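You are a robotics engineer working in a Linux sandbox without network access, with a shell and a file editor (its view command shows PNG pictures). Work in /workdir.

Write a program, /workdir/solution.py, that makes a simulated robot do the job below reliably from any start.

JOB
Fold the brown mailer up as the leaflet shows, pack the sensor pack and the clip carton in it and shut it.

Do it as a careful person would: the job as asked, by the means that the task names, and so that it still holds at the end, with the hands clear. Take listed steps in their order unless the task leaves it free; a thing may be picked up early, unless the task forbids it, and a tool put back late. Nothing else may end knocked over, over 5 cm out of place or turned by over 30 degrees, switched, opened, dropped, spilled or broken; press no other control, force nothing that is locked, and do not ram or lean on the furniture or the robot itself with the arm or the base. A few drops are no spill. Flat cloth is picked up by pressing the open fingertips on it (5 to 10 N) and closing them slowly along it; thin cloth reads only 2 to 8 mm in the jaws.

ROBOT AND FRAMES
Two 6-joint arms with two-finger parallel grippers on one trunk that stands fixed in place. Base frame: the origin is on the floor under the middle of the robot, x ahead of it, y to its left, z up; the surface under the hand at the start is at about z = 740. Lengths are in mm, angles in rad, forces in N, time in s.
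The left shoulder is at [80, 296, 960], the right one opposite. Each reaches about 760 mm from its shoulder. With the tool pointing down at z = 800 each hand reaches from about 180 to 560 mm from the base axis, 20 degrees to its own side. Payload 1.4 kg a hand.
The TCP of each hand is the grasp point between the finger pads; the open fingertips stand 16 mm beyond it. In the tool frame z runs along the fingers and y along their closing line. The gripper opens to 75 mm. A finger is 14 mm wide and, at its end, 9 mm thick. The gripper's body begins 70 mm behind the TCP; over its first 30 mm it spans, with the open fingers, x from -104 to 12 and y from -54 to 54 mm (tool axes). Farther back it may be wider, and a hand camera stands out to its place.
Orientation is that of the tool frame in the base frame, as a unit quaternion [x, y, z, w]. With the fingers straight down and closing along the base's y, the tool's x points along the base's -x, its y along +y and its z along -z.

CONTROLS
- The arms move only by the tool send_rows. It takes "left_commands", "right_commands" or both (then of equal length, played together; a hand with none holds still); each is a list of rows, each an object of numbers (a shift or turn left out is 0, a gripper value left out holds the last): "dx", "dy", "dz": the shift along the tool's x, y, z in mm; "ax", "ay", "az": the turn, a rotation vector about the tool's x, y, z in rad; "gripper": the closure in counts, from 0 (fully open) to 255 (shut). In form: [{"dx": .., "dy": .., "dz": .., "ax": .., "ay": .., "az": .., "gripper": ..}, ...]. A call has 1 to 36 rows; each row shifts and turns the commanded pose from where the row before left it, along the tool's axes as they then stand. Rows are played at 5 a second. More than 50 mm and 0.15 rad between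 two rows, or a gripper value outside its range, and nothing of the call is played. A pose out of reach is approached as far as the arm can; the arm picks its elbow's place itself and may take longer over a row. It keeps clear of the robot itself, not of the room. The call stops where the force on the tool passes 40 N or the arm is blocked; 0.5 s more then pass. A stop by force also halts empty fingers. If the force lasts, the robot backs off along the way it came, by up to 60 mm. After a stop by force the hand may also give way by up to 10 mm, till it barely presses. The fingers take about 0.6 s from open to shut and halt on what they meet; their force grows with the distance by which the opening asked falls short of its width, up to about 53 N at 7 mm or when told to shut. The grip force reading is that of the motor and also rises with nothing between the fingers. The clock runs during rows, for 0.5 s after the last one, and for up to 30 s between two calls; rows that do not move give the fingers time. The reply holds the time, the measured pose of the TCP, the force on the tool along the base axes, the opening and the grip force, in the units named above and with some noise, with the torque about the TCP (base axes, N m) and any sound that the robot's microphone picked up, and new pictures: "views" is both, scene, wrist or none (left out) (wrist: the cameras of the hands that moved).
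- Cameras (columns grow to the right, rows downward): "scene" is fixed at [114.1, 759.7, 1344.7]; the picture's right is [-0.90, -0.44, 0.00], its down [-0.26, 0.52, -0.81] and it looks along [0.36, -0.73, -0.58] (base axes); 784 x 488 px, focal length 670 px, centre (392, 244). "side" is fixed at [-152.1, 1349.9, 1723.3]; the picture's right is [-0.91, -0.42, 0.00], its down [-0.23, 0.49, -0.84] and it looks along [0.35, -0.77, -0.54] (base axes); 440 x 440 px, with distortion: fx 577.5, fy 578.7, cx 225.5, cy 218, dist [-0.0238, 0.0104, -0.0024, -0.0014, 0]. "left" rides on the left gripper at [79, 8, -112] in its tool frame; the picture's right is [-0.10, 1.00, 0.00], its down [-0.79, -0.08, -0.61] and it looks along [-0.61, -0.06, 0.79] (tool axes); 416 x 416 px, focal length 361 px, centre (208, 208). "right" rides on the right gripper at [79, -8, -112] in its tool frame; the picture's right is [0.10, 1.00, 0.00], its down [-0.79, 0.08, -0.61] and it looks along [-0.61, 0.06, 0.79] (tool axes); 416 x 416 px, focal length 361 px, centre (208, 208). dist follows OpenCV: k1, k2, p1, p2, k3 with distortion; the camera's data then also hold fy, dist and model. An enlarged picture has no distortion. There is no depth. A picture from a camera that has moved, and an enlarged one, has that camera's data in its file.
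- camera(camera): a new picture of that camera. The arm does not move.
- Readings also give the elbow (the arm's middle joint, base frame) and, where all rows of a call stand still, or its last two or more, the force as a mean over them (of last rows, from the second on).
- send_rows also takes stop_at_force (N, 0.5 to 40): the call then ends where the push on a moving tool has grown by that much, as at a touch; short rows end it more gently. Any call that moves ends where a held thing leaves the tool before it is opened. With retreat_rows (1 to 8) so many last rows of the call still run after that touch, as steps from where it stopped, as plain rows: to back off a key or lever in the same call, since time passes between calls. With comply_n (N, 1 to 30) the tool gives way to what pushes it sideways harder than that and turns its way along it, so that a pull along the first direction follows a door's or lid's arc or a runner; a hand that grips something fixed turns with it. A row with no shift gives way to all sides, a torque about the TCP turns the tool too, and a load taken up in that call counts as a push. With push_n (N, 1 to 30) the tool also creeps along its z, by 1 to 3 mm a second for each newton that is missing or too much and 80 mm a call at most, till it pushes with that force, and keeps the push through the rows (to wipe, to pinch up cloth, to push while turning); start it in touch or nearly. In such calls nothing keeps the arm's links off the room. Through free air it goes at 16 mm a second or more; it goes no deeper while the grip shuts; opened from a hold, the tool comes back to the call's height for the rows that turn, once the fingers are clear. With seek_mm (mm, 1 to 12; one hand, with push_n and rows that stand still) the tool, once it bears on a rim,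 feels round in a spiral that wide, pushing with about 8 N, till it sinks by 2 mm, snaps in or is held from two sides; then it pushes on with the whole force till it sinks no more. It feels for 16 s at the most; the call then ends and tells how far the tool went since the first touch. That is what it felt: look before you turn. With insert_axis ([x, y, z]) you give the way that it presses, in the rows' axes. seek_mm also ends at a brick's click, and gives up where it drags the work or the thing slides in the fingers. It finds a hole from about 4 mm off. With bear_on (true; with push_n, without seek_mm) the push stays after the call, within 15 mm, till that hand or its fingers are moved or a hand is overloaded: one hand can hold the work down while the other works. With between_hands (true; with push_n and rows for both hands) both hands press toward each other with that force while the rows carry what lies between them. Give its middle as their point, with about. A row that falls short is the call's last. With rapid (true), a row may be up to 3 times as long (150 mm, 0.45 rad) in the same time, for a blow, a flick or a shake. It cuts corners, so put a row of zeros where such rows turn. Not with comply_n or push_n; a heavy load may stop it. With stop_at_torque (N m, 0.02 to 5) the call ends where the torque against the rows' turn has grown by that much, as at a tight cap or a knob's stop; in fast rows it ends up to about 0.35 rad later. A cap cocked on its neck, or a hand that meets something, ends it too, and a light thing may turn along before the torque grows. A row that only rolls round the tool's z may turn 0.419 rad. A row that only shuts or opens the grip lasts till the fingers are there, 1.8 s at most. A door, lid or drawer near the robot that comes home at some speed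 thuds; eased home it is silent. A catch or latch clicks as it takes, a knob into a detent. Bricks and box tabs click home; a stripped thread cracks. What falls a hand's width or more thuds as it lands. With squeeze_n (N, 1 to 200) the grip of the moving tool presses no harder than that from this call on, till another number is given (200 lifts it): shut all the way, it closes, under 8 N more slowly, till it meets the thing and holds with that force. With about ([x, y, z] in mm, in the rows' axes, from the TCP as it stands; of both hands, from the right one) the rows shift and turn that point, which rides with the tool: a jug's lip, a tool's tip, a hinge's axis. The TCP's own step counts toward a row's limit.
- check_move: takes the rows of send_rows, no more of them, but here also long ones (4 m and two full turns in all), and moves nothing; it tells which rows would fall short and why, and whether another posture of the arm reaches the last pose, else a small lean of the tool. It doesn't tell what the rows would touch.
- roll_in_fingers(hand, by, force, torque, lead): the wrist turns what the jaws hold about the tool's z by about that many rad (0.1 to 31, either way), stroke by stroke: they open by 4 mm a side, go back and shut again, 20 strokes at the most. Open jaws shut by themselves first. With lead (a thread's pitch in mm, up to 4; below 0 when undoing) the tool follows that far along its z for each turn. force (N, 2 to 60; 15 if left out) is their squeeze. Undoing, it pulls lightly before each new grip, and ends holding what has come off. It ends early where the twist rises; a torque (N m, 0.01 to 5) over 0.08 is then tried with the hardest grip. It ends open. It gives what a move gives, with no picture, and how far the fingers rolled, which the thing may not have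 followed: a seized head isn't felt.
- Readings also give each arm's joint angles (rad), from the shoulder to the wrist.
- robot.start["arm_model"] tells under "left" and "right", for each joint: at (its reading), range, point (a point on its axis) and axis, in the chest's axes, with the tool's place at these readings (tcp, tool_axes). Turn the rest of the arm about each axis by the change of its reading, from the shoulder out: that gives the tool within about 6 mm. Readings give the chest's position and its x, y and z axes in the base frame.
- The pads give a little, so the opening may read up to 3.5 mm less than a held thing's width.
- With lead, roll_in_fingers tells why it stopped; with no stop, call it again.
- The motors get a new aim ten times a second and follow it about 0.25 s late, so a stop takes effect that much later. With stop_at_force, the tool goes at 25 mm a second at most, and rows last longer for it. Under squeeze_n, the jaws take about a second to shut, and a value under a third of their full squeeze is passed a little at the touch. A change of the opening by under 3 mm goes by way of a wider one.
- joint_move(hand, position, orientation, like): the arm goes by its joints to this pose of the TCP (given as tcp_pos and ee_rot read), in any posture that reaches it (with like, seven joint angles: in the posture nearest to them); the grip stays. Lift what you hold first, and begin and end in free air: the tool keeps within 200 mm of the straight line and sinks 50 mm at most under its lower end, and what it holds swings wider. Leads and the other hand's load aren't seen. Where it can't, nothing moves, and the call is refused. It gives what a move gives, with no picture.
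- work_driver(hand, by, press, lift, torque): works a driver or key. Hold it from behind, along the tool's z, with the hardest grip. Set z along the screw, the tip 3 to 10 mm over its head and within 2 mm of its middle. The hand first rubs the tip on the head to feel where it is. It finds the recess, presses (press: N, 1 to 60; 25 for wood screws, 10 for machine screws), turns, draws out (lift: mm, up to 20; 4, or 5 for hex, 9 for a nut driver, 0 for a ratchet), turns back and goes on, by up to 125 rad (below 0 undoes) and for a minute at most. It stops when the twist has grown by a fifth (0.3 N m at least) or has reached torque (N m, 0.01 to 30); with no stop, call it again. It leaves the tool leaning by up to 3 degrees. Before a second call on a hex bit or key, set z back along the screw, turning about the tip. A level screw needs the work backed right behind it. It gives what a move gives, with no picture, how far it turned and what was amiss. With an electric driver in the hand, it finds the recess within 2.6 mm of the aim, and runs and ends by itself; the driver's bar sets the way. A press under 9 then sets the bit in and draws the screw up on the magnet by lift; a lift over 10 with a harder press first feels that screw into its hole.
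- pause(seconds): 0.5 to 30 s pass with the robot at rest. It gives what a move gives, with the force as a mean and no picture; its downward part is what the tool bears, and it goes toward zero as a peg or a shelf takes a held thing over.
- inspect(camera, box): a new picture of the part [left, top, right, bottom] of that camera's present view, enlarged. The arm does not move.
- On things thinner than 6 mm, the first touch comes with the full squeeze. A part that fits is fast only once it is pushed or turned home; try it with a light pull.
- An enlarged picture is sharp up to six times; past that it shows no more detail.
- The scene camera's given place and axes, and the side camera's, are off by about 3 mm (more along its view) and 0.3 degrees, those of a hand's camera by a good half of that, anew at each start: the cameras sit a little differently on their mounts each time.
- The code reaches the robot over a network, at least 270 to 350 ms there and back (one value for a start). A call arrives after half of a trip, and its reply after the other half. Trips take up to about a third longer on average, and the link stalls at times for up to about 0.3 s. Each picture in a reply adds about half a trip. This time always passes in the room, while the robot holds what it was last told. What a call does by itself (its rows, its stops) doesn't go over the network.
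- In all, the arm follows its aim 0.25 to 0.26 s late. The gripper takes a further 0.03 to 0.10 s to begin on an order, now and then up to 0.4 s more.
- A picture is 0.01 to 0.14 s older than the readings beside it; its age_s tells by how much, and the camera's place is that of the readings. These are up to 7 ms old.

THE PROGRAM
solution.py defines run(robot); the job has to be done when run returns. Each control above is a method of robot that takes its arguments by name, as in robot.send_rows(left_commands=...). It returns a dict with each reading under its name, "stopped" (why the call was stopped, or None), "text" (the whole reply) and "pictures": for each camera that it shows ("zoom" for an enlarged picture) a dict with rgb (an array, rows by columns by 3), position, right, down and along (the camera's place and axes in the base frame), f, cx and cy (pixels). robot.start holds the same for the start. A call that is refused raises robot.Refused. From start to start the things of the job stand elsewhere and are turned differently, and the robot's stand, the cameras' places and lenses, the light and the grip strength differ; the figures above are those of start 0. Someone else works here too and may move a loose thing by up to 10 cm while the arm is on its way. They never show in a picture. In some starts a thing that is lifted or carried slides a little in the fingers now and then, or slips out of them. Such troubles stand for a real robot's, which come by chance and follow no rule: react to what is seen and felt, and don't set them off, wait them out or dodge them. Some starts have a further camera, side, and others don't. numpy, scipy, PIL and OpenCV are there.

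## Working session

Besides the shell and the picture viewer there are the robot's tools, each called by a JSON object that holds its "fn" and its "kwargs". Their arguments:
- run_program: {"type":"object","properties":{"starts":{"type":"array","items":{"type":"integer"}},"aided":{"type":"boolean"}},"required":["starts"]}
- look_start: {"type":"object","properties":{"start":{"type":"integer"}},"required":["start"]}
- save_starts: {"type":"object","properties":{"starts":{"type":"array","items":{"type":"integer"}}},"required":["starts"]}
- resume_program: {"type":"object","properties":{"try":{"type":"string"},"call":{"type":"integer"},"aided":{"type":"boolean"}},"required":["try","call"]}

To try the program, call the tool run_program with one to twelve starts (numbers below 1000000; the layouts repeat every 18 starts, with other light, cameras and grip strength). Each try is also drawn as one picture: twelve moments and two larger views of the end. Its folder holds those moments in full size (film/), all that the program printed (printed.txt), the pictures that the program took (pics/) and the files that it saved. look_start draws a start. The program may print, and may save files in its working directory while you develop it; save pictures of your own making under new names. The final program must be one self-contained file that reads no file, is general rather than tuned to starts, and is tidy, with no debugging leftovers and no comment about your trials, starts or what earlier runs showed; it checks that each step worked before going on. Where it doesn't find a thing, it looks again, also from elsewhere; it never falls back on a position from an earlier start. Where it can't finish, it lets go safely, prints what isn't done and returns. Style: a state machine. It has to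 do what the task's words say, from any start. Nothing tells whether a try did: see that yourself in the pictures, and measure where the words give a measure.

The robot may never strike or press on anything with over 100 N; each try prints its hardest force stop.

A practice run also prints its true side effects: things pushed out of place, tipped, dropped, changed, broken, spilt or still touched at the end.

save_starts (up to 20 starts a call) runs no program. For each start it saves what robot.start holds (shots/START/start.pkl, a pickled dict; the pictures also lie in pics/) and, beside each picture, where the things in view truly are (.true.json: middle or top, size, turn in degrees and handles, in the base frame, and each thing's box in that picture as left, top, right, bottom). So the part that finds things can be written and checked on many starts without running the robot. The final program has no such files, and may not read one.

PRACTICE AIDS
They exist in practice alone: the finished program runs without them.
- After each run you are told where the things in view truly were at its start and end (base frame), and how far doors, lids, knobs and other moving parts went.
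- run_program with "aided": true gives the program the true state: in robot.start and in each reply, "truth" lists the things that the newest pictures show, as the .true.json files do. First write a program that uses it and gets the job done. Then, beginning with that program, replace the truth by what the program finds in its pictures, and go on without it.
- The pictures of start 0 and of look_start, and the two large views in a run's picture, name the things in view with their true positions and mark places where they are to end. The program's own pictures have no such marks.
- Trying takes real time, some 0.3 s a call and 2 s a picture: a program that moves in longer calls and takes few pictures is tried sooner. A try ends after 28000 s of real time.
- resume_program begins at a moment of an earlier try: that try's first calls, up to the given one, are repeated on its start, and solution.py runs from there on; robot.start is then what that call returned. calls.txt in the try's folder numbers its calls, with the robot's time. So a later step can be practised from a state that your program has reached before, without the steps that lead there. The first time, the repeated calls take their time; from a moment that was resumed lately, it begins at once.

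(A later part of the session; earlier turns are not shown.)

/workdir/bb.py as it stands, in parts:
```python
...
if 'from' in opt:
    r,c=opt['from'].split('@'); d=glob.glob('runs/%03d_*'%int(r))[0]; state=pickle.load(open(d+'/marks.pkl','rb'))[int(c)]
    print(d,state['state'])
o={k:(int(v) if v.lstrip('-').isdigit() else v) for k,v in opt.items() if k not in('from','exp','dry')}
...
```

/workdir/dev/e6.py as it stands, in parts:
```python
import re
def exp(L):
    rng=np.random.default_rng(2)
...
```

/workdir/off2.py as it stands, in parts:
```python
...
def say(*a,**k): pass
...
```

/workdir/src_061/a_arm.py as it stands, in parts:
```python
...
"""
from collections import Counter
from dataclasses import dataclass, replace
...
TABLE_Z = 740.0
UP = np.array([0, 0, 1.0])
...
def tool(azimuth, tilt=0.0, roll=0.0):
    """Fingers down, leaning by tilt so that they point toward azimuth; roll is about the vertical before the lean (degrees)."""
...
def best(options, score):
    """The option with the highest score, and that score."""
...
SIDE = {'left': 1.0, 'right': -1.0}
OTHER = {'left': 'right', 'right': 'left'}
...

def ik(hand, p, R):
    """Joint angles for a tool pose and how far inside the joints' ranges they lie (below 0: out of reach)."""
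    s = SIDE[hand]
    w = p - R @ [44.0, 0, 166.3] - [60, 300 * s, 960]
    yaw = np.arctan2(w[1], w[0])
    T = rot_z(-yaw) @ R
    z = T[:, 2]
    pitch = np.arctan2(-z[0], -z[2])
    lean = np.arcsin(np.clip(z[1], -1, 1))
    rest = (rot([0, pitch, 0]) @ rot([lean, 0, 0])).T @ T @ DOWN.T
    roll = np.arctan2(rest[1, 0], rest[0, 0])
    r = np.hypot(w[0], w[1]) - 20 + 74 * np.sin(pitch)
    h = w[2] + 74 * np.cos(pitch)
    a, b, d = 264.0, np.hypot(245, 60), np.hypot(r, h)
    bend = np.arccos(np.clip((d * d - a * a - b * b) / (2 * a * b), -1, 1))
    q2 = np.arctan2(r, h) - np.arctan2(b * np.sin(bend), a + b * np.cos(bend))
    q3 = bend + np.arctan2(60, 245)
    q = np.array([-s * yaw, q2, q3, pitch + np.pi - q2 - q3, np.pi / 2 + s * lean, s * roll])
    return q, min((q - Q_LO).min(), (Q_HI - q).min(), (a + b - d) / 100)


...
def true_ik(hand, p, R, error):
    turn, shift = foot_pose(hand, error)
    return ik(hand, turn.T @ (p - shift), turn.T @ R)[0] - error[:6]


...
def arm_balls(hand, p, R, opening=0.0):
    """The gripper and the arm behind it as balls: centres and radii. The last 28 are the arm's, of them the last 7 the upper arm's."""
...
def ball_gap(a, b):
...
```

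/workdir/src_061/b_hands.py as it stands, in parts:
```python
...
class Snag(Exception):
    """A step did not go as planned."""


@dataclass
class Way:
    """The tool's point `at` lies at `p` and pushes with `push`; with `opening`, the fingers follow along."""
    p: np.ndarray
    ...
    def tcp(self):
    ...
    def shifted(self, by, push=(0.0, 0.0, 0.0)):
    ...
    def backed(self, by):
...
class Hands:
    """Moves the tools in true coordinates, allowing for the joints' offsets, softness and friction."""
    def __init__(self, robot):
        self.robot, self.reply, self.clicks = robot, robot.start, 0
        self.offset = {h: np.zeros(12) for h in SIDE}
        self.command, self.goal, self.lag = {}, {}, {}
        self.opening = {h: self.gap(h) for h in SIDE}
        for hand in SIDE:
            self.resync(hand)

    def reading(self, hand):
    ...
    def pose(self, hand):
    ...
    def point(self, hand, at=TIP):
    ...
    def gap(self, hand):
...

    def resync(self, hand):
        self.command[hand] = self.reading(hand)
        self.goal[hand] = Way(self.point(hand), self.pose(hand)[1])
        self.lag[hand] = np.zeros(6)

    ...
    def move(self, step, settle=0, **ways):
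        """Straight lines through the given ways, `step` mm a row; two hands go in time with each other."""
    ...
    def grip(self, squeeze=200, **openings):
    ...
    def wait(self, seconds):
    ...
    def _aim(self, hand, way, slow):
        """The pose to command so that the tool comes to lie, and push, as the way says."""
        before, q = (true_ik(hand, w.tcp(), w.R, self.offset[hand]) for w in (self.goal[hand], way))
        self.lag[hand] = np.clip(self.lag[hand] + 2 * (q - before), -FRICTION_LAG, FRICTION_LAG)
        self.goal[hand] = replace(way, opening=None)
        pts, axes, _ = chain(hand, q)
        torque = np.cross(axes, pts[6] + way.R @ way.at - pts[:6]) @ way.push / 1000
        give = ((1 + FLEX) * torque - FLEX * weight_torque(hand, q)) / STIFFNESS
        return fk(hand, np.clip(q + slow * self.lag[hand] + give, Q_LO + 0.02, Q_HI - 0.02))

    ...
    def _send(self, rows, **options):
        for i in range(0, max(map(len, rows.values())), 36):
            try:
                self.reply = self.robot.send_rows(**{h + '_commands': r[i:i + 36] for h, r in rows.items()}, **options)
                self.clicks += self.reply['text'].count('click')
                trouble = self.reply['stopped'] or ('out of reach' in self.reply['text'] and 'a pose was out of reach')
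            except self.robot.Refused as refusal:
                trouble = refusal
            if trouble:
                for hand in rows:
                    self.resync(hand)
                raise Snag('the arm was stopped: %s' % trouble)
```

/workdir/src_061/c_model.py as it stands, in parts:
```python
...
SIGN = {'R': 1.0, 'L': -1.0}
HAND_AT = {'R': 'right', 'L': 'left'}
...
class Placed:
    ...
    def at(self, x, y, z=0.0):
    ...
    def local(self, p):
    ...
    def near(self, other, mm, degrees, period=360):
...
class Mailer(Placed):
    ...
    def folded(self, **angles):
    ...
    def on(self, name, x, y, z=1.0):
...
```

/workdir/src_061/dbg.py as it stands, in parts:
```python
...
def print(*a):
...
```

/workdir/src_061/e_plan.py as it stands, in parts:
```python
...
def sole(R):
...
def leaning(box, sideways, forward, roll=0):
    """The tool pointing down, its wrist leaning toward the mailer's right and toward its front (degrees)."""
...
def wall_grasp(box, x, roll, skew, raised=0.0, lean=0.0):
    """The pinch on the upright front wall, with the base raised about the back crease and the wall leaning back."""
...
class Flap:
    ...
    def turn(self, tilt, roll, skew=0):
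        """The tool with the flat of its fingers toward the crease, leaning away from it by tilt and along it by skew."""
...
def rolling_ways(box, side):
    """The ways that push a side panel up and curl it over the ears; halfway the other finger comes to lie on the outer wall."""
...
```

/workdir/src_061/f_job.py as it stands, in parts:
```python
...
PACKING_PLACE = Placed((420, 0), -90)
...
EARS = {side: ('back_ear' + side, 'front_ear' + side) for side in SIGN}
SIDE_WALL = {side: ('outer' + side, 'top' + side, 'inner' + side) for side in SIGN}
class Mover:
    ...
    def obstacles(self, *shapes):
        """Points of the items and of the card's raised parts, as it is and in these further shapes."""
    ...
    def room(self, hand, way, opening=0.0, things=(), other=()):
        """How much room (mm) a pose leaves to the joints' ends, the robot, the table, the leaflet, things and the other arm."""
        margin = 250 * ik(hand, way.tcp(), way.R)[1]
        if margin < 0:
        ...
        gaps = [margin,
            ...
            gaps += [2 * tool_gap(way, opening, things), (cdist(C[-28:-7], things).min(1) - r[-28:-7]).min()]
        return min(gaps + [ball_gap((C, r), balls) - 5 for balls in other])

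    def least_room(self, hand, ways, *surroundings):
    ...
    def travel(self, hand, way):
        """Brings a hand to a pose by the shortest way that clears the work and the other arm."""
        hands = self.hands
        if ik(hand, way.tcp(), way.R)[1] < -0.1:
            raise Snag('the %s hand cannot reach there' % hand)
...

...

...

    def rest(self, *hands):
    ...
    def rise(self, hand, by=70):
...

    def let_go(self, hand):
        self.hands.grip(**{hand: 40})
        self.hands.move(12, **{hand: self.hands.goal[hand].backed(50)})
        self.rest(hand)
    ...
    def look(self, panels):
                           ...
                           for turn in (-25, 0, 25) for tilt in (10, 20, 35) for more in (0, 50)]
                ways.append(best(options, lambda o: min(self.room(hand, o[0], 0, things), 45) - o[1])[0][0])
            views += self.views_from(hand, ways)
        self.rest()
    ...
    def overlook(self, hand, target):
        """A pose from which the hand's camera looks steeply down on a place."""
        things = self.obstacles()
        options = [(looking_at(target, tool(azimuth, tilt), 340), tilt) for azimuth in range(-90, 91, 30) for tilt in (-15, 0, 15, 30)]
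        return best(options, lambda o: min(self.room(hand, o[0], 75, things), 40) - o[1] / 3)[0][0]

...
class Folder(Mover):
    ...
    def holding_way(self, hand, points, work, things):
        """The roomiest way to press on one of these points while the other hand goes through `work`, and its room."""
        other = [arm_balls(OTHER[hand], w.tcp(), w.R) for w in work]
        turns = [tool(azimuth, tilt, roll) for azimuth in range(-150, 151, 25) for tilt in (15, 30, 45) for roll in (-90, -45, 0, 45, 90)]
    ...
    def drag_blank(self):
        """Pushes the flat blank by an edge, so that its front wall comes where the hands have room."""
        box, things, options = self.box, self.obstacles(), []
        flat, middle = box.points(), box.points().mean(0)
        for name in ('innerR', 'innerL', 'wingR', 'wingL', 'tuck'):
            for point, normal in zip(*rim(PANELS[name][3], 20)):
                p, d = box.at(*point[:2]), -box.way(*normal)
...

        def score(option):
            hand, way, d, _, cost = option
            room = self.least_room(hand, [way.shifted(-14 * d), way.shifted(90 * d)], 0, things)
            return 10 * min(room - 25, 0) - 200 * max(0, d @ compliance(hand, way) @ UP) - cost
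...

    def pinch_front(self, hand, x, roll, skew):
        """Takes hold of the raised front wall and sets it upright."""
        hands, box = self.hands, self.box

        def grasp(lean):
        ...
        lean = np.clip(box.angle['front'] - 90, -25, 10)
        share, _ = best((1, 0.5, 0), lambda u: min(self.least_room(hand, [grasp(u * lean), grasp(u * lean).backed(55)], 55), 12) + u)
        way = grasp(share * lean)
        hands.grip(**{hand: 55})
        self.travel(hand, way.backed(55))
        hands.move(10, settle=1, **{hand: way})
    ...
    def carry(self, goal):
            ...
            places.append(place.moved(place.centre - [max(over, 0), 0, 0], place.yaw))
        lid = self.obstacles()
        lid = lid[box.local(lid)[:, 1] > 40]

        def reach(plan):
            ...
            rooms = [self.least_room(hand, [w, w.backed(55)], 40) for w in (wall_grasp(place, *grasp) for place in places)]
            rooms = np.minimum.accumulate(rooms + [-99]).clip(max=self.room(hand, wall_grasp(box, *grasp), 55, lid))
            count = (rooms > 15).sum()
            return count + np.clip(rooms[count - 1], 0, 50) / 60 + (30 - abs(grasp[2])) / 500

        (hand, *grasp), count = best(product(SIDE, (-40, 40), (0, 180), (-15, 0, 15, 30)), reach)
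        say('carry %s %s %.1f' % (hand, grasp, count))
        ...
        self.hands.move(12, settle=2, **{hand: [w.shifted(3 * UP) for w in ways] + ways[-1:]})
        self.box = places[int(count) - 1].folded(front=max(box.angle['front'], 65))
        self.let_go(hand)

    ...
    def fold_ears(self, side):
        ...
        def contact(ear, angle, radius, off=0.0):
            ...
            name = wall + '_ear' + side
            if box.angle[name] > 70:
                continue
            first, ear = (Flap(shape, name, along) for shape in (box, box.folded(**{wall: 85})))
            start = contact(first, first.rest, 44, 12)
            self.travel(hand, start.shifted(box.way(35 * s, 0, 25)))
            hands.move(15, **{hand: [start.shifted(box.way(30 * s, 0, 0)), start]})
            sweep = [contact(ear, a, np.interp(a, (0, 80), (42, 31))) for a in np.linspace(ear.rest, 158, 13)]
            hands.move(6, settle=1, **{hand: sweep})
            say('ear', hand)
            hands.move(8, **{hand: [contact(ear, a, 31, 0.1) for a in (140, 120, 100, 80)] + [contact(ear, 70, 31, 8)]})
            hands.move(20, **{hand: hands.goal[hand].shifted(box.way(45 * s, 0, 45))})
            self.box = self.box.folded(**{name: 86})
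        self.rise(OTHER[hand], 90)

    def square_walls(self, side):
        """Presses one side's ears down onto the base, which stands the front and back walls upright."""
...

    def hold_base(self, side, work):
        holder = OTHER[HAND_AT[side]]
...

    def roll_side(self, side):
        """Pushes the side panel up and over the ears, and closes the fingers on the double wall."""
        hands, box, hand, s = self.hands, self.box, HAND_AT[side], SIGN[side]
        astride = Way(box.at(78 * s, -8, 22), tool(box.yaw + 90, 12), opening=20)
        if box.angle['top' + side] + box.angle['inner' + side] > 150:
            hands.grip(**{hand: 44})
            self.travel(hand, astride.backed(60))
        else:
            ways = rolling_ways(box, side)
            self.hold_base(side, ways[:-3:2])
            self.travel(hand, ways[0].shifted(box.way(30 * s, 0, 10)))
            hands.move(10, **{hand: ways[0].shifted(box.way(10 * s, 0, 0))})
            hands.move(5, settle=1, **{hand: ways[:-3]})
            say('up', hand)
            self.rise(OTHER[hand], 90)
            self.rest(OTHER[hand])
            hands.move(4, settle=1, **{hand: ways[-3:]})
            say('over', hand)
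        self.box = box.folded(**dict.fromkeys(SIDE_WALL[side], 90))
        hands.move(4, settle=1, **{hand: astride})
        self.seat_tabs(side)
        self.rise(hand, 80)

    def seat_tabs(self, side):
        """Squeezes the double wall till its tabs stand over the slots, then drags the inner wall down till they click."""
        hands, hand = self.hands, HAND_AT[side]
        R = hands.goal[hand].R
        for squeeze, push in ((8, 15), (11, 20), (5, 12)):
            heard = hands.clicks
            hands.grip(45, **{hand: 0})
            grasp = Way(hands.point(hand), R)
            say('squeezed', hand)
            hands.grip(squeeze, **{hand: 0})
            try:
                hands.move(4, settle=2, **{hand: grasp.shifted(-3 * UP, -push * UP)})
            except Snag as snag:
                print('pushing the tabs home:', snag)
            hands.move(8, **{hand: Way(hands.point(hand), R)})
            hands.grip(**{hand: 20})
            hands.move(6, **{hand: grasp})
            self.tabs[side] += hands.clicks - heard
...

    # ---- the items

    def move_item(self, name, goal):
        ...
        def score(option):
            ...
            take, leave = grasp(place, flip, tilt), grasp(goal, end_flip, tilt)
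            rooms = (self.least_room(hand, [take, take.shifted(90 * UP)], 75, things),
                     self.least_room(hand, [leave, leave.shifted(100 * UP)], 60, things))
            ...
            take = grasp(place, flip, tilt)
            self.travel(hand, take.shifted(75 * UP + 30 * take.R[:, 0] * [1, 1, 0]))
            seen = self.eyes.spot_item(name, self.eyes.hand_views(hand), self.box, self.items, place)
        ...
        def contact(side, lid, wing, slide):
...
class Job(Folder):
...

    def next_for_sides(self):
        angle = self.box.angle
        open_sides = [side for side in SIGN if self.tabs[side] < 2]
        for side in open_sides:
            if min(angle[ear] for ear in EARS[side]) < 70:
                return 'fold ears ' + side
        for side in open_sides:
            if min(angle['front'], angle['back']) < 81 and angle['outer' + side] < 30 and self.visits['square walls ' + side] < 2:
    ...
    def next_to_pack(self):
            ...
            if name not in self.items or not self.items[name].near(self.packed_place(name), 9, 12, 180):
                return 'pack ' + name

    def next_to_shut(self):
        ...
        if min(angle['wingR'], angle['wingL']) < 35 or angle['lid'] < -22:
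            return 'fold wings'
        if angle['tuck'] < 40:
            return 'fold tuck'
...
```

```bash
cd /workdir; python3 - <<'E'
import re
def sub(f,a,b,n=1):
    s=open(f).read(); assert s.count(a)>=1,(f,a); assert n==0 or s.count(a)==n,(f,a,s.count(a)); open(f,'w').write(s.replace(a,b))
A,B,F='src/a_arm.py','src/b_hands.py','src/f_job.py'
sub(A,'from collections import Counter','import re\nfrom collections import Counter')
sub(A,'def ik(hand, p, R):','def ik(hand, p, R, offsets=0.0):')
sub(A,'np.pi / 2 + s * lean, s * roll])\n','np.pi / 2 + s * lean, s * roll]) - offsets\n')
sub(A,'return ik(hand, turn.T @ (p - shift), turn.T @ R)[0] - error[:6]','return ik(hand, turn.T @ (p - shift), turn.T @ R, error[:6])')
sub(B,'before, q = (true_ik(hand, w.tcp(), w.R, self.offset[hand]) for w','before, q = (true_ik(hand, w.tcp(), w.R, self.offset[hand])[0] for w')
sub(B,'''    """A step did not go as planned."""
''','''    """A step did not go as planned."""


class Slip(Snag):
    """What lay between the fingers has left them."""
''')
sub(B,'''    def resync(self, hand):
        self.command[hand] = self.reading(hand)
''','''    def margin(self, hand, way):
        """How far inside its joints' ranges the arm is in this pose."""
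        return true_ik(hand, way.tcp(), way.R, self.offset[hand])[1]

    def resync(self, hand):
        self.command[hand], self.opening[hand] = self.reading(hand), self.gap(hand)
''')
sub(B,'''        self.command, self.goal, self.lag = {}, {}, {}
        self.opening = {h: self.gap(h) for h in SIDE}
''','''        self.command, self.opening, self.goal, self.lag = {}, {}, {}, {}
''')
sub(B,'''                trouble = self.reply['stopped'] or ('out of reach' in self.reply['text'] and 'a pose was out of reach')
''','''                short = np.array(re.findall(r'short by ([\\d.]+) mm and ([\\d.]+) rad', self.reply['text']), float).reshape(-1, 2).sum(0)
                trouble = self.reply['stopped'] or ((short > (4, 0.09)).any() and 'a pose was out of reach')
''')
sub(B,'''                raise Snag('the arm was stopped: %s' % trouble)''','''                raise (Slip if 'left the tool' in str(trouble) else Snag)('the arm was stopped: %s' % trouble)''')
sub(F,'margin = 250 * ik(hand, way.tcp(), way.R)[1]','margin = 250 * self.hands.margin(hand, way)')
sub(F,"        return min(gaps + [ball_gap((C, r), balls) - 5 for balls in other])","        return min(gaps + [ball_gap((C, r), balls) - 5 for balls in other]) + min(margin, 60) / 30 - 2")
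sub(F,"if ik(hand, way.tcp(), way.R)[1] < -0.1:","if hands.margin(hand, way) < -0.1:")
sub(F,"other = [arm_balls(OTHER[hand], w.tcp(), w.R) for w in work]","other = [arm_balls(OTHER[hand], w.tcp(), w.R, w.opening or 0) for w in work]")
sub(F,'''                ways.append(best(options, lambda o: min(self.room(hand, o[0], 0, things), 45) - o[1])[0][0])
''','''                (way, _), score = best(options, lambda o: min(self.room(hand, o[0], 0, things), 45) - o[1])
                ways += [way] * (self.room(hand, way, 0, things) > 8)
''')
sub(F,"(way, _), score = best(options, lambda o: min(self.room(hand, o[0], 0, things), 45)","(way, _), _ = best(options, lambda o: min(self.room(hand, o[0], 0, things), 45)")
# pinch / carry
sub(F,'''    def pinch_front(self, hand, x, roll, skew):
        """Takes hold of the raised front wall and sets it upright."""
        hands, box = self.hands, self.box
''','''    def wall_opening(self):
        """How wide the fingers open for the front wall; once the side walls hold it, less will do."""
        return 30 if max(self.tabs.values()) else 55

    def pinch_front(self, hand, x, roll, skew):
        """Takes hold of the raised front wall and sets it upright."""
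        hands, box, opening = self.hands, self.box, self.wall_opening()
''')
sub(F,"[grasp(u * lean), grasp(u * lean).backed(55)], 55), 12) + u)","[grasp(u * lean), grasp(u * lean).backed(55)], opening), 12) + u)")
sub(F,'''        hands.grip(**{hand: 55})
        self.travel(hand, way.backed(55))''','''        hands.grip(**{hand: opening})
        self.travel(hand, way.backed(55))''')
sub(F,'''        lid = self.obstacles()
        lid = lid[box.local(lid)[:, 1] > 40]
''','''        things = self.obstacles()
        things = things[box.local(things)[:, 1] > (40 if box.angle['back'] < 50 else -35)]
''')
sub(F,"clip(max=self.room(hand, wall_grasp(box, *grasp), 55, lid))","clip(max=10 + self.room(hand, wall_grasp(box, *grasp), self.wall_opening(), things))")
sub(F,"best(product(SIDE, (-40, 40), (0, 180), (-15, 0, 15, 30)), reach)","best(product(SIDE, (-40, 0, 40), (0, 180), (-15, 0, 15, 30)), reach)")
sub(F,"+ (30 - abs(grasp[2])) / 500","+ (30 - abs(grasp[2]) + abs(grasp[0])) / 500")
sub(F,'''        box, things, options = self.box, self.obstacles(), []
''','''        box, things, options = self.box, self.obstacles(), []
        if box.angle['back'] > 50:
            raise Snag('the mailer lies out of reach')
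''')
sub(F,"self.hands.grip(**{hand: 40})\n        self.hands.move(12","self.hands.grip(**{hand: opening})\n        self.hands.move(12")
sub(F,"def let_go(self, hand):","def let_go(self, hand, opening=40):")
sub(F,'''max(box.angle['front'], 65))
        self.let_go(hand)''','''max(box.angle['front'], 65))
        self.let_go(hand, self.wall_opening() - 15)''')
# ears
sub(F,"            if box.angle[name] > 70:\n","            if box.angle[name] > 82:\n")
sub(F,'''            start = contact(first, first.rest, 44, 12)
''','''            start = contact(first, first.rest, 44, 12)
            start = start.shifted(max(0, TABLE_Z + 13 - (start.tcp() + R @ sole(R))[2]) * UP)
''')
sub(F,"""            say('ear', hand)
""","""            say('ear', hand)
            hands.wait(9)
""")
sub(F,"self.box = self.box.folded(**{name: 86})","self.box = self.box.folded(**{name: 90})")
s=open(F).read()
a=s.index('    def square_walls'); b=s.index('    def hold_base')
s=s[:a]+'''    def press_ear(self, side, wall, R):
        """Presses an ear down onto the base, which stands its wall upright."""
        box, hand, d = self.box, HAND_AT[side], 1 if wall == 'back' else -1
        ways = [Way(box.folded(**{wall: angle}).on(wall + '_ear' + side, SIGN[side] * 121, d * 100.5), R, -force * UP, (-7 * d, 0, 16))
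                for angle, force in zip(np.linspace(box.angle[wall], 92, 4), (0, 1.5, 2.5, 4))]
        self.travel(hand, ways[0].shifted(30 * UP))
        self.hands.move(5, settle=2, **{hand: ways})
        say(wall, hand)

    def release_ear(self, hand, wall):
        self.hands.move(5, **{hand: [self.hands.goal[hand].shifted(self.box.way(0, y if wall == 'back' else -y, z)) for y, z in ((3, 3), (8, 19))]})
        self.hands.move(15, **{hand: self.hands.goal[hand].shifted(30 * UP)})
        self.box = self.box.folded(**{wall: 85})

    def square_walls(self, side):
        for wall in ('back', 'front'):
            if self.box.angle[wall] < 85:
                self.press_ear(side, wall, leaning(self.box, 0, 0))
                self.release_ear(HAND_AT[side], wall)

'''+s[b:]
a=s.index('    def roll_side'); b=s.index('    # ---- the items')
s=s[:a]+'''    def roll_side(self, side):
        """Rolls a side panel over the ears and locks it; if its tabs do not take, lets it spring back clear of the fingers."""
        hands, hand, heard = self.hands, HAND_AT[side], self.hands.clicks
        if self.box.angle['outer' + side] < 75:
            self.tabs[side] = 0
        try:
            self.curl_side(side)
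            self.seat_tabs(hand, heard + 2 - self.tabs[side])
        finally:
            self.tabs[side] += hands.clicks - heard
            if self.tabs[side] < 2 and hands.point(hand)[2] < TABLE_Z + 70:
                hands.grip(**{hand: 75})
                hands.move(6, **{hand: hands.goal[hand].shifted(self.box.way(20 * SIGN[side], 0, 4))})
            self.rise(hand, 80)
        if hands.point(OTHER[hand])[2] < TABLE_Z + 70:
            self.release_ear(OTHER[hand], 'back')

    def curl_side(self, side):
        """Pushes the side panel up and over, till the fingers stand astride the double wall.

        The other hand holds the base at first, and then keeps the back wall upright by its far ear."""
        hands, box, hand, s, far = self.hands, self.box, HAND_AT[side], SIGN[side], 'RL'.replace(side, '')
        ways = [Way(box.at(78 * s, -8, 22), tool(box.yaw + 90, 12), opening=20)]
        if box.angle['top' + side] + box.angle['inner' + side] > 150:
            hands.grip(**{hand: 44})
            self.travel(hand, ways[0].backed(60))
        else:
            ways = rolling_ways(box, side) + ways
            self.hold_base(side, ways[:-4])
            self.travel(hand, ways[0].shifted(box.way(30 * s, 0, 10)))
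            hands.move(10, **{hand: ways[0].shifted(box.way(10 * s, 0, 0))})
            hands.move(5, settle=1, **{hand: ways[:-4]})
            say('up', hand)
            self.rise(OTHER[hand], 90)
        ear, other = box.on('back_ear' + far, -s * 121, 100.5), [arm_balls(hand, w.tcp(), w.R, w.opening) for w in ways[-5:]]
        R, room = best((leaning(box, -s * lean, forward) for lean in (0, 10, 20) for forward in (0, 12)),
                       lambda R: min(self.room(OTHER[hand], Way(ear, R), 0, (), other), 30) - 30 * (1 + R[2, 2]))
        say('ear holder %.0f' % room)
        if box.angle['outer' + far] < 30 and room > 12:
            self.press_ear(far, 'back', R)
        else:
            self.rest(OTHER[hand])
        for way in ways[-4:]:
            try:
                hands.move(4, **{hand: way})
            except Slip:
                hands.move(4, **{hand: way})
        say('over', hand)
        self.box = box.folded(**dict.fromkeys(SIDE_WALL[side], 90))

    def seat_tabs(self, hand, clicks):
        """Squeezes the double wall till its tabs stand over the slots, then drags the inner wall down till they have clicked."""
        hands, R = self.hands, self.hands.goal[hand].R
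        for squeeze, push in ((8, 15), (11, 20), (5, 12)):
            hands.grip(45, **{hand: 0})
            grasp = Way(hands.point(hand), R)
            say('squeezed', hand)
            hands.grip(squeeze, **{hand: 0})
            try:
                hands.move(4, settle=2, **{hand: grasp.shifted(-3 * UP, -push * UP)})
            except Snag as snag:
                print('pushing the tabs home:', snag)
            hands.move(8, **{hand: Way(hands.point(hand), R)})
            hands.grip(**{hand: 20})
            hands.move(6, **{hand: grasp})
            if hands.clicks >= clicks:
                return

'''+s[b:]
open(F,'w').write(s)
sub(F,"self.least_room(hand, [take, take.shifted(90 * UP)], 75, things)","self.least_room(hand, [take, take.shifted(90 * UP), hover(take)], 75, things)")
sub(F,"self.travel(hand, take.shifted(75 * UP + 30 * take.R[:, 0] * [1, 1, 0]))","self.travel(hand, hover(take))")
sub(F,'''        def score(option):
            hand, flip, end_flip, tilt = option
''','''        def hover(way):
            return way.shifted(75 * UP + 30 * way.R[:, 0] * [1, 1, 0])

        def score(option):
            hand, flip, end_flip, tilt = option
''')
sub(F,'''            if min(angle[ear] for ear in EARS[side]) < 70:
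                return 'fold ears ' + side
''','''            if min(angle[ear] for ear in EARS[side]) < (80 if self.visits['fold ears ' + side] < 2 else 70):
                return 'fold ears ' + side
''')
sub(F,'''        open_sides = [side for side in SIGN if self.tabs[side] < 2]
''','''        open_sides = [side for side in SIGN if self.tabs[side] < 2]
        if not self.box.near(PACKING_PLACE, 28, 9):
            return 'carry to pack'
''')
sub(F,'''                return 'pack ' + name
''','''                return 'pack ' + name
''')
open('off2.py','a').write('''
class _H:
    offset={h:np.zeros(12) for h in SIDE}
    margin=Hands.margin
_bare=bare
def bare(box=None):
    J=_bare(box); J.hands=_H(); J.tabs=dict.fromkeys(SIGN,0); return J
''')
sub('bb.py',"d=glob.glob('runs/%03d_*'%int(r))[0]","d=glob.glob('runs/%03d_start%s'%(int(r.split('_')[0]),(r+'_*').split('_')[1]))[0]")
E
python3 bb.py truth=1 dry=4; grep -n "ear holder\|carry" v/dry4.txt
```

```text
== dry 4
@0 SURVEY
Traceback (most recent call last):
  File "solution.py", line 1780, in run
    try: exp() if 'exp' in globals() else J.run()
                                          ~~~~~^^
  File "solution.py", line 1647, in run
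    action()
    ~~~~~~^^
  File "solution.py", line 867, in look
    ways += [way] * (self.room(hand, way, 0, things) > 8)
            ~~~~~~^~~~~~~~~~~~~~~~~~~~~~~~~~~~~~~~~~~~~~~
TypeError: can't multiply sequence by non-int of type 'numpy.bool'
END #66 t=0 cpu=2 real=3455..3456 | 412,8,-53 
```

```bash
cd /workdir; cat > ed.py <<'E'
def sub(f,a,b,n=1):
    f={'A':'src/a_arm.py','B':'src/b_hands.py','C':'src/c_model.py','D':'src/d_eyes.py','E':'src/e_plan.py','F':'src/f_job.py'}.get(f,f)
    s=open(f).read(); assert s.count(a)>=1,(f,a); assert n==0 or s.count(a)==n,(f,a,s.count(a)); open(f,'w').write(s.replace(a,b))
def cut(f,a,b,new):
    f={'A':'src/a_arm.py','B':'src/b_hands.py','C':'src/c_model.py','D':'src/d_eyes.py','E':'src/e_plan.py','F':'src/f_job.py'}.get(f,f)
    s=open(f).read(); i=s.index(a); j=s.index(b,i) if b else len(s); open(f,'w').write(s[:i]+new+s[j:])
E
python3 - <<'E'
from ed import *
sub('F',"                ways += [way] * (self.room(hand, way, 0, things) > 8)\n","                if self.room(hand, way, 0, things) > 8:\n                    ways.append(way)\n")
sub('F','''        if not self.box.near(PACKING_PLACE, 28, 9):
            return 'carry to pack'
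''','''        if self.astray():
            return 'carry to pack'
''')
sub('F','''    def next_for_sides(self):''','''    def astray(self):
        return not self.box.near(PACKING_PLACE, 28, 9)

    def next_for_sides(self):''')
sub('F','''                return 'pack ' + name
''','''                return 'carry to pack' if self.astray() else 'pack ' + name
''')
sub('F','''            return 'fold wings'
''','''            return 'carry to pack' if self.astray() and angle['lid'] < -22 else 'fold wings'
''')
E
python3 bb.py truth=1 dry=4,11,1; grep -n "ear holder\|carry" v/dry4.txt
```

```text
== dry 4
@140 PRY FRONT WALL
  #140 holder -9  
  #140 holder -3  
@168 RAISE FRONT WALL
  #168 holder -3  
@445 ROLL SIDE R
  #454 ear holder 30  
@513 ROLL SIDE L
  #522 ear holder 30  
@635 FOLD TUCK
  #635 holder 13  
@719 PRESS LID
END #738 t=0 cpu=19 real=3466..3485 | 412,8,-53 
== dry 11
@414 ROLL SIDE R
  #423 ear holder 30  
@482 ROLL SIDE L
  #491 ear holder 30  
@604 FOLD TUCK
  #604 holder 13  
@688 PRESS LID
END #707 t=0 cpu=17 real=3486..3502 | 470,210,110 
== dry 1
@466 ROLL SIDE R
  #475 ear holder 30  
@534 ROLL SIDE L
  #543 ear holder 30  
@656 FOLD TUCK
  #656 holder 13  
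@740 PRESS LID
END #759 t=0 cpu=20 real=3502..3522 | 537,-11,106 
24:  #193 carry right [-40, 0, 0] 12.0  
36:  #307 carry right [40, 0, 0] 10.5  
39:  #329 carry left [-40, 0, 0] 12.0  
52:  #454 ear holder 30  
62:  #522 ear holder 30  
```

```bash
cd /workdir; python3 bb.py truth=1 tmax=2800 tries=3
```

```text
(no output)
```

{"fn": "run_program", "kwargs": {"starts": [6,7,9,12,14,17,18,21,28,31], "aided": true}}

```text
start 6: the program ran to its end; ended at 1818 s after 682 calls; force stops 0; side effects: none; picture: runs/062_start6/film.png
truly, at the start (base frame, mm): brown mailer middle [476.0, 142.0, 741.0], turned -163.0 degrees; sensor pack middle [477.0, 492.0, 748.0], turned 60.0 degrees; brown mailer inside top [477.0, 139.0, 742.0], turned -163.0 degrees; clip carton middle [556.0, -193.0, 748.0], turned -28.0 degrees; brown mailer right lid wing middle [428.0, -44.0, 741.0], turned to 0.0 degrees (shut 90.0, open 0.0); brown mailer tuck flap middle [544.0, -90.0, 741.0], turned to -0.0 degrees (shut 90.0, open 0.0)
truly, at the end (base frame, mm): brown mailer middle [446.0, -127.0, 830.0], turned -108.0 degrees; sensor pack middle [511.0, -15.0, 748.0], turned -92.0 degrees; brown mailer inside top [444.0, -126.0, 827.0], turned -108.0 degrees; clip carton middle [411.0, -409.0, 748.0], turned 1.0 degrees; brown mailer right outer wall middle [435.0, -212.0, 800.0], turned to 89.6 degrees (shut 90.0, open 0.0); brown mailer right inner wall middle [437.0, -207.0, 800.0], turned to 83.3 degrees (shut 90.0, open 0.0); brown mailer right lid wing middle [458.0, -229.0, 745.0], turned to -2.8 degrees (shut 90.0, open 0.0); brown mailer front wall middle [503.0, -146.0, 836.0], turned to 91.3 degrees (shut 90.0, open 0.0); brown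 mailer back wall middle [422.0, -114.0, 777.0], turned to 91.3 degrees (shut 90.0, open 0.0); brown mailer lid middle [488.0, -135.0, 753.0], turned to 54.3 degrees (shut 90.0, open 0.0); brown mailer left inner wall middle [488.0, -53.0, 813.0], turned to 83.3 degrees (shut 90.0, open 0.0); brown mailer left outer wall middle [489.0, -49.0, 813.0], turned to 89.6 degrees (shut 90.0, open 0.0); brown mailer tuck flap middle [562.0, -159.0, 753.0], turned to 0.7 degrees (shut 90.0, open 0.0); brown mailer left lid wing middle [520.0, -41.0, 759.0], turned to -5.6 degrees (shut 90.0, open 0.0)
truly, parts that move: brown mailer right lid wing turns from 90 (shut) to 0 (open) degrees: 0 at the start, -16.6 to 2.2 on the way, -2.8 at the end; brown mailer tuck flap turns from 90 (shut) to 0 (open) degrees: -0 at the start, -2.2 to 2.8 on the way, 0.7 at the end; brown mailer right front ear turns from 90 (shut) to 0 (open) degrees: -0 at the start, -12.7 to 166.3 on the way, 89.5 at the end; brown mailer front wall turns from 90 (shut) to 0 (open) degrees: 0 at the start, -37.4 to 147.2 on the way, 91.3 at the end; brown mailer right outer wall turns from 90 (shut) to 0 (open) degrees: -0 at the start, -2.7 to 90.6 on the way, 89.6 at the end; brown mailer right wall top turns from 90 (shut) to 0 (open) degrees: -0 at the start, -0.1 to 102.7 on the way, 89.8 at the end; brown mailer right inner wall turns from 90 (shut) to 0 (open) degrees: -0 at the start, -0 to 107.7 on the way, 83.3 at the end; brown mailer left front ear turns from 90 (shut) to 0 (open) degrees: -0 at the start, -12.7 to 167.6 on the way, 89.5 at the end
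END #682 t=1816 cpu=20 real=3564..4804 | 444,-129,-109 f=91 b=91 lid=54 iR=83 wR=-3 iL=83 wL=-6

start 7: the program ran to its end; ended at 2270 s after 829 calls; force stops 0; side effects: none; picture: runs/062_start7/film.png
truly, at the start (base frame, mm): brown mailer middle [340.0, 151.0, 741.0], turned -169.0 degrees; sensor pack middle [365.0, 351.0, 748.0], turned -118.0 degrees; brown mailer inside top [341.0, 147.0, 742.0], turned -169.0 degrees; clip carton middle [319.0, -220.0, 748.0], turned -115.0 degrees; brown mailer right lid wing middle [275.0, -30.0, 741.0], turned to 0.0 degrees (shut 90.0, open 0.0); brown mailer right back ear middle [251.0, 51.0, 741.0], turned to 0.0 degrees (shut 90.0, open 0.0); brown mailer lid middle [372.0, -9.0, 741.0], turned to -0.0 degrees (shut 90.0, open 0.0); brown mailer back wall middle [356.0, 70.0, 741.0], turned to -0.0 degrees (shut 90.0, open 0.0); brown mailer tuck flap middle [387.0, -86.0, 741.0], turned to -0.0 degrees (shut 90.0, open 0.0); brown mailer right outer wall middle [227.0, 129.0, 741.0], turned to -0.0 degrees (shut 90.0, open 0.0); brown mailer right wall top middle [197.0, 123.0, 741.0], turned to -0.0 degrees (shut 90.0, open 0.0); brown mailer front wall middle [324.0, 232.0, 741.0], turned to 0.0 degrees (shut 90.0, open 0.0); brown mailer right inner wall middle [166.0, 117.0, 741.0], turned to -0.0 degrees (shut 90.0, open 0.0); brown mailer right front ear middle [220.0, 210.0, 741.0], turned to -0.0 degrees (shut 90.0, open 0.0); brown mailer left lid wing middle [469.0, 8.0, 741.0], turned to 0.0 degrees (shut 90.0, open 0.0); brown mailer left front ear middle [429.0, 251.0, 741.0], turned to -0.0 degrees (shut 90.0, open 0.0)
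truly, at the end (base frame, mm): brown mailer middle [393.0, -1.0, 741.0], turned -88.0 degrees; brown mailer right wall top middle [395.0, -85.0, 799.0], turned to 85.8 degrees (shut 90.0, open 0.0); brown mailer left wall top middle [391.0, 82.0, 799.0], turned to 86.9 degrees (shut 90.0, open 0.0); brown mailer left front ear middle [359.0, 81.0, 770.0], turned to 89.4 degrees (shut 90.0, open 0.0); brown mailer right outer wall middle [395.0, -87.0, 770.0], turned to 89.5 degrees (shut 90.0, open 0.0); brown mailer left outer wall middle [391.0, 85.0, 770.0], turned to 89.5 degrees (shut 90.0, open 0.0); brown mailer right inner wall middle [395.0, -82.0, 771.0], turned to 93.5 degrees (shut 90.0, open 0.0); brown mailer right lid wing middle [401.0, -79.0, 775.0], turned to 89.0 degrees (shut 90.0, open 0.0); brown mailer left inner wall middle [391.0, 80.0, 771.0], turned to 92.4 degrees (shut 90.0, open 0.0); brown mailer left lid wing middle [397.0, 77.0, 775.0], turned to 89.0 degrees (shut 90.0, open 0.0); brown mailer right back ear middle [428.0, -84.0, 770.0], turned to 89.4 degrees (shut 90.0, open 0.0); brown mailer front wall middle [338.0, -3.0, 770.0], turned to 87.1 degrees (shut 90.0, open 0.0); brown mailer lid middle [400.0, -1.0, 797.0], turned to 97.7 degrees (shut 90.0, open 0.0); brown mailer tuck flap middle [344.0, -3.0, 769.0], turned to 81.1 degrees (shut 90.0, open 0.0); brown mailer back wall middle [449.0, 0.0, 770.0], turned to 84.5 degrees (shut 90.0, open 0.0)
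truly, parts that move: brown mailer right lid wing turns from 90 (shut) to 0 (open) degrees: 0 at the start, -1.4 to 112.2 on the way, 89 at the end; brown mailer right back ear turns from 90 (shut) to 0 (open) degrees: 0 at the start, -37.5 to 162.7 on the way, 89.4 at the end; brown mailer lid turns from 90 (shut) to 0 (open) degrees: -0 at the start, -80.6 to 97.8 on the way, 97.7 at the end; brown mailer back wall turns from 90 (shut) to 0 (open) degrees: -0 at the start, -0 to 152.3 on the way, 84.5 at the end; brown mailer tuck flap turns from 90 (shut) to 0 (open) degrees: -0 at the start, -3.9 to 114.5 on the way, 81.1 at the end; brown mailer right outer wall turns from 90 (shut) to 0 (open) degrees: -0 at the start, -3.1 to 90.6 on the way, 89.5 at the end; brown mailer right wall top turns from 90 (shut) to 0 (open) degrees: -0 at the start, -0.1 to 102.6 on the way, 85.8 at the end; brown mailer front wall turns from 90 (shut) to 0 (open) degrees: 0 at the start, -34.8 to 145.4 on the way, 87.1 at the end
END #829 t=2268 cpu=24 real=3564..5092 | 392,-0,-88 f=87 b=84 lid=98 tuck=81 tR=86 iR=94 wR=89 tL=87 wL=89

start 9: the program ran to its end; ended at 2243 s after 823 calls; force stops 0; side effects: none; picture: runs/062_start9/film.png
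truly, at the start (base frame, mm): brown mailer middle [396.0, -50.0, 741.0], turned -159.0 degrees; sensor pack middle [300.0, 172.0, 748.0], turned -24.0 degrees; brown mailer inside top [397.0, -54.0, 742.0], turned -159.0 degrees; clip carton middle [319.0, -425.0, 748.0], turned -141.0 degrees; brown mailer right lid wing middle [364.0, -240.0, 741.0], turned to 0.0 degrees (shut 90.0, open 0.0); brown mailer right back ear middle [326.0, -165.0, 741.0], turned to 0.0 degrees (shut 90.0, open 0.0); brown mailer right wall top middle [259.0, -104.0, 741.0], turned to 0.0 degrees (shut 90.0, open 0.0); brown mailer right inner wall middle [231.0, -115.0, 741.0], turned to 0.0 degrees (shut 90.0, open 0.0); brown mailer right outer wall middle [288.0, -93.0, 741.0], turned to -0.0 degrees (shut 90.0, open 0.0); brown mailer lid middle [455.0, -203.0, 741.0], turned to -0.0 degrees (shut 90.0, open 0.0); brown mailer back wall middle [426.0, -127.0, 741.0], turned to -0.0 degrees (shut 90.0, open 0.0); brown mailer tuck flap middle [484.0, -276.0, 741.0], turned to -0.0 degrees (shut 90.0, open 0.0); brown mailer right front ear middle [266.0, -14.0, 741.0], turned to -0.0 degrees (shut 90.0, open 0.0); brown mailer left lid wing middle [548.0, -168.0, 741.0], turned to 0.0 degrees (shut 90.0, open 0.0); brown mailer left back ear middle [525.0, -87.0, 741.0], turned to 0.0 degrees (shut 90.0, open 0.0); brown mailer front wall middle [365.0, 26.0, 741.0], turned to 0.0 degrees (shut 90.0, open 0.0)
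truly, at the end (base frame, mm): brown mailer middle [381.0, 71.0, 741.0], turned -100.0 degrees; sensor pack middle [363.0, 94.0, 750.0], turned -98.0 degrees; brown mailer inside top [384.0, 70.0, 742.0], turned -100.0 degrees; clip carton middle [363.0, 110.0, 767.0], turned -99.0 degrees; brown mailer left lid wing middle [442.0, 152.0, 854.0], turned to 53.0 degrees (shut 90.0, open 0.0); brown mailer left wall top middle [395.0, 153.0, 799.0], turned to 85.0 degrees (shut 90.0, open 0.0); brown mailer left outer wall middle [395.0, 156.0, 770.0], turned to 89.5 degrees (shut 90.0, open 0.0); brown mailer left inner wall middle [394.0, 151.0, 771.0], turned to 94.4 degrees (shut 90.0, open 0.0); brown mailer left back ear middle [427.0, 148.0, 771.0], turned to 89.5 degrees (shut 90.0, open 0.0); brown mailer tuck flap middle [426.0, 63.0, 916.0], turned to 64.0 degrees (shut 90.0, open 0.0); brown mailer front wall middle [327.0, 80.0, 770.0], turned to 88.0 degrees (shut 90.0, open 0.0); brown mailer lid middle [444.0, 60.0, 851.0], turned to 1.8 degrees (shut 90.0, open 0.0); brown mailer right lid wing middle [411.0, -24.0, 854.0], turned to 58.7 degrees (shut 90.0, open 0.0); brown mailer back wall middle [436.0, 61.0, 770.0], turned to 83.7 degrees (shut 90.0, open 0.0); brown mailer right wall top middle [367.0, -12.0, 799.0], turned to 84.3 degrees (shut 90.0, open 0.0); brown mailer right outer wall middle [366.0, -14.0, 770.0], turned to 89.5 degrees (shut 90.0, open 0.0)
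truly, parts that move: brown mailer right lid wing turns from 90 (shut) to 0 (open) degrees: 0 at the start, -1.4 to 106.6 on the way, 58.7 at the end; brown mailer right back ear turns from 90 (shut) to 0 (open) degrees: 0 at the start, -36.4 to 156.4 on the way, 89.6 at the end; brown mailer right wall top turns from 90 (shut) to 0 (open) degrees: 0 at the start, -0.1 to 102.6 on the way, 84.3 at the end; brown mailer right inner wall turns from 90 (shut) to 0 (open) degrees: 0 at the start, 0 to 107.8 on the way, 95 at the end; brown mailer right outer wall turns from 90 (shut) to 0 (open) degrees: -0 at the start, -3.2 to 90.6 on the way, 89.5 at the end; brown mailer lid turns from 90 (shut) to 0 (open) degrees: -0 at the start, -80.4 to 7 on the way, 1.8 at the end; brown mailer back wall turns from 90 (shut) to 0 (open) degrees: -0 at the start, -0.1 to 152.1 on the way, 83.7 at the end; brown mailer tuck flap turns from 90 (shut) to 0 (open) degrees: -0 at the start, -5.7 to 112.9 on the way, 64 at the end
END #823 t=2241 cpu=26 real=3597..5054 | 383,71,-100 f=88 b=84 lid=2 tuck=64 tR=84 iR=95 wR=59 tL=85 iL=94 wL=53

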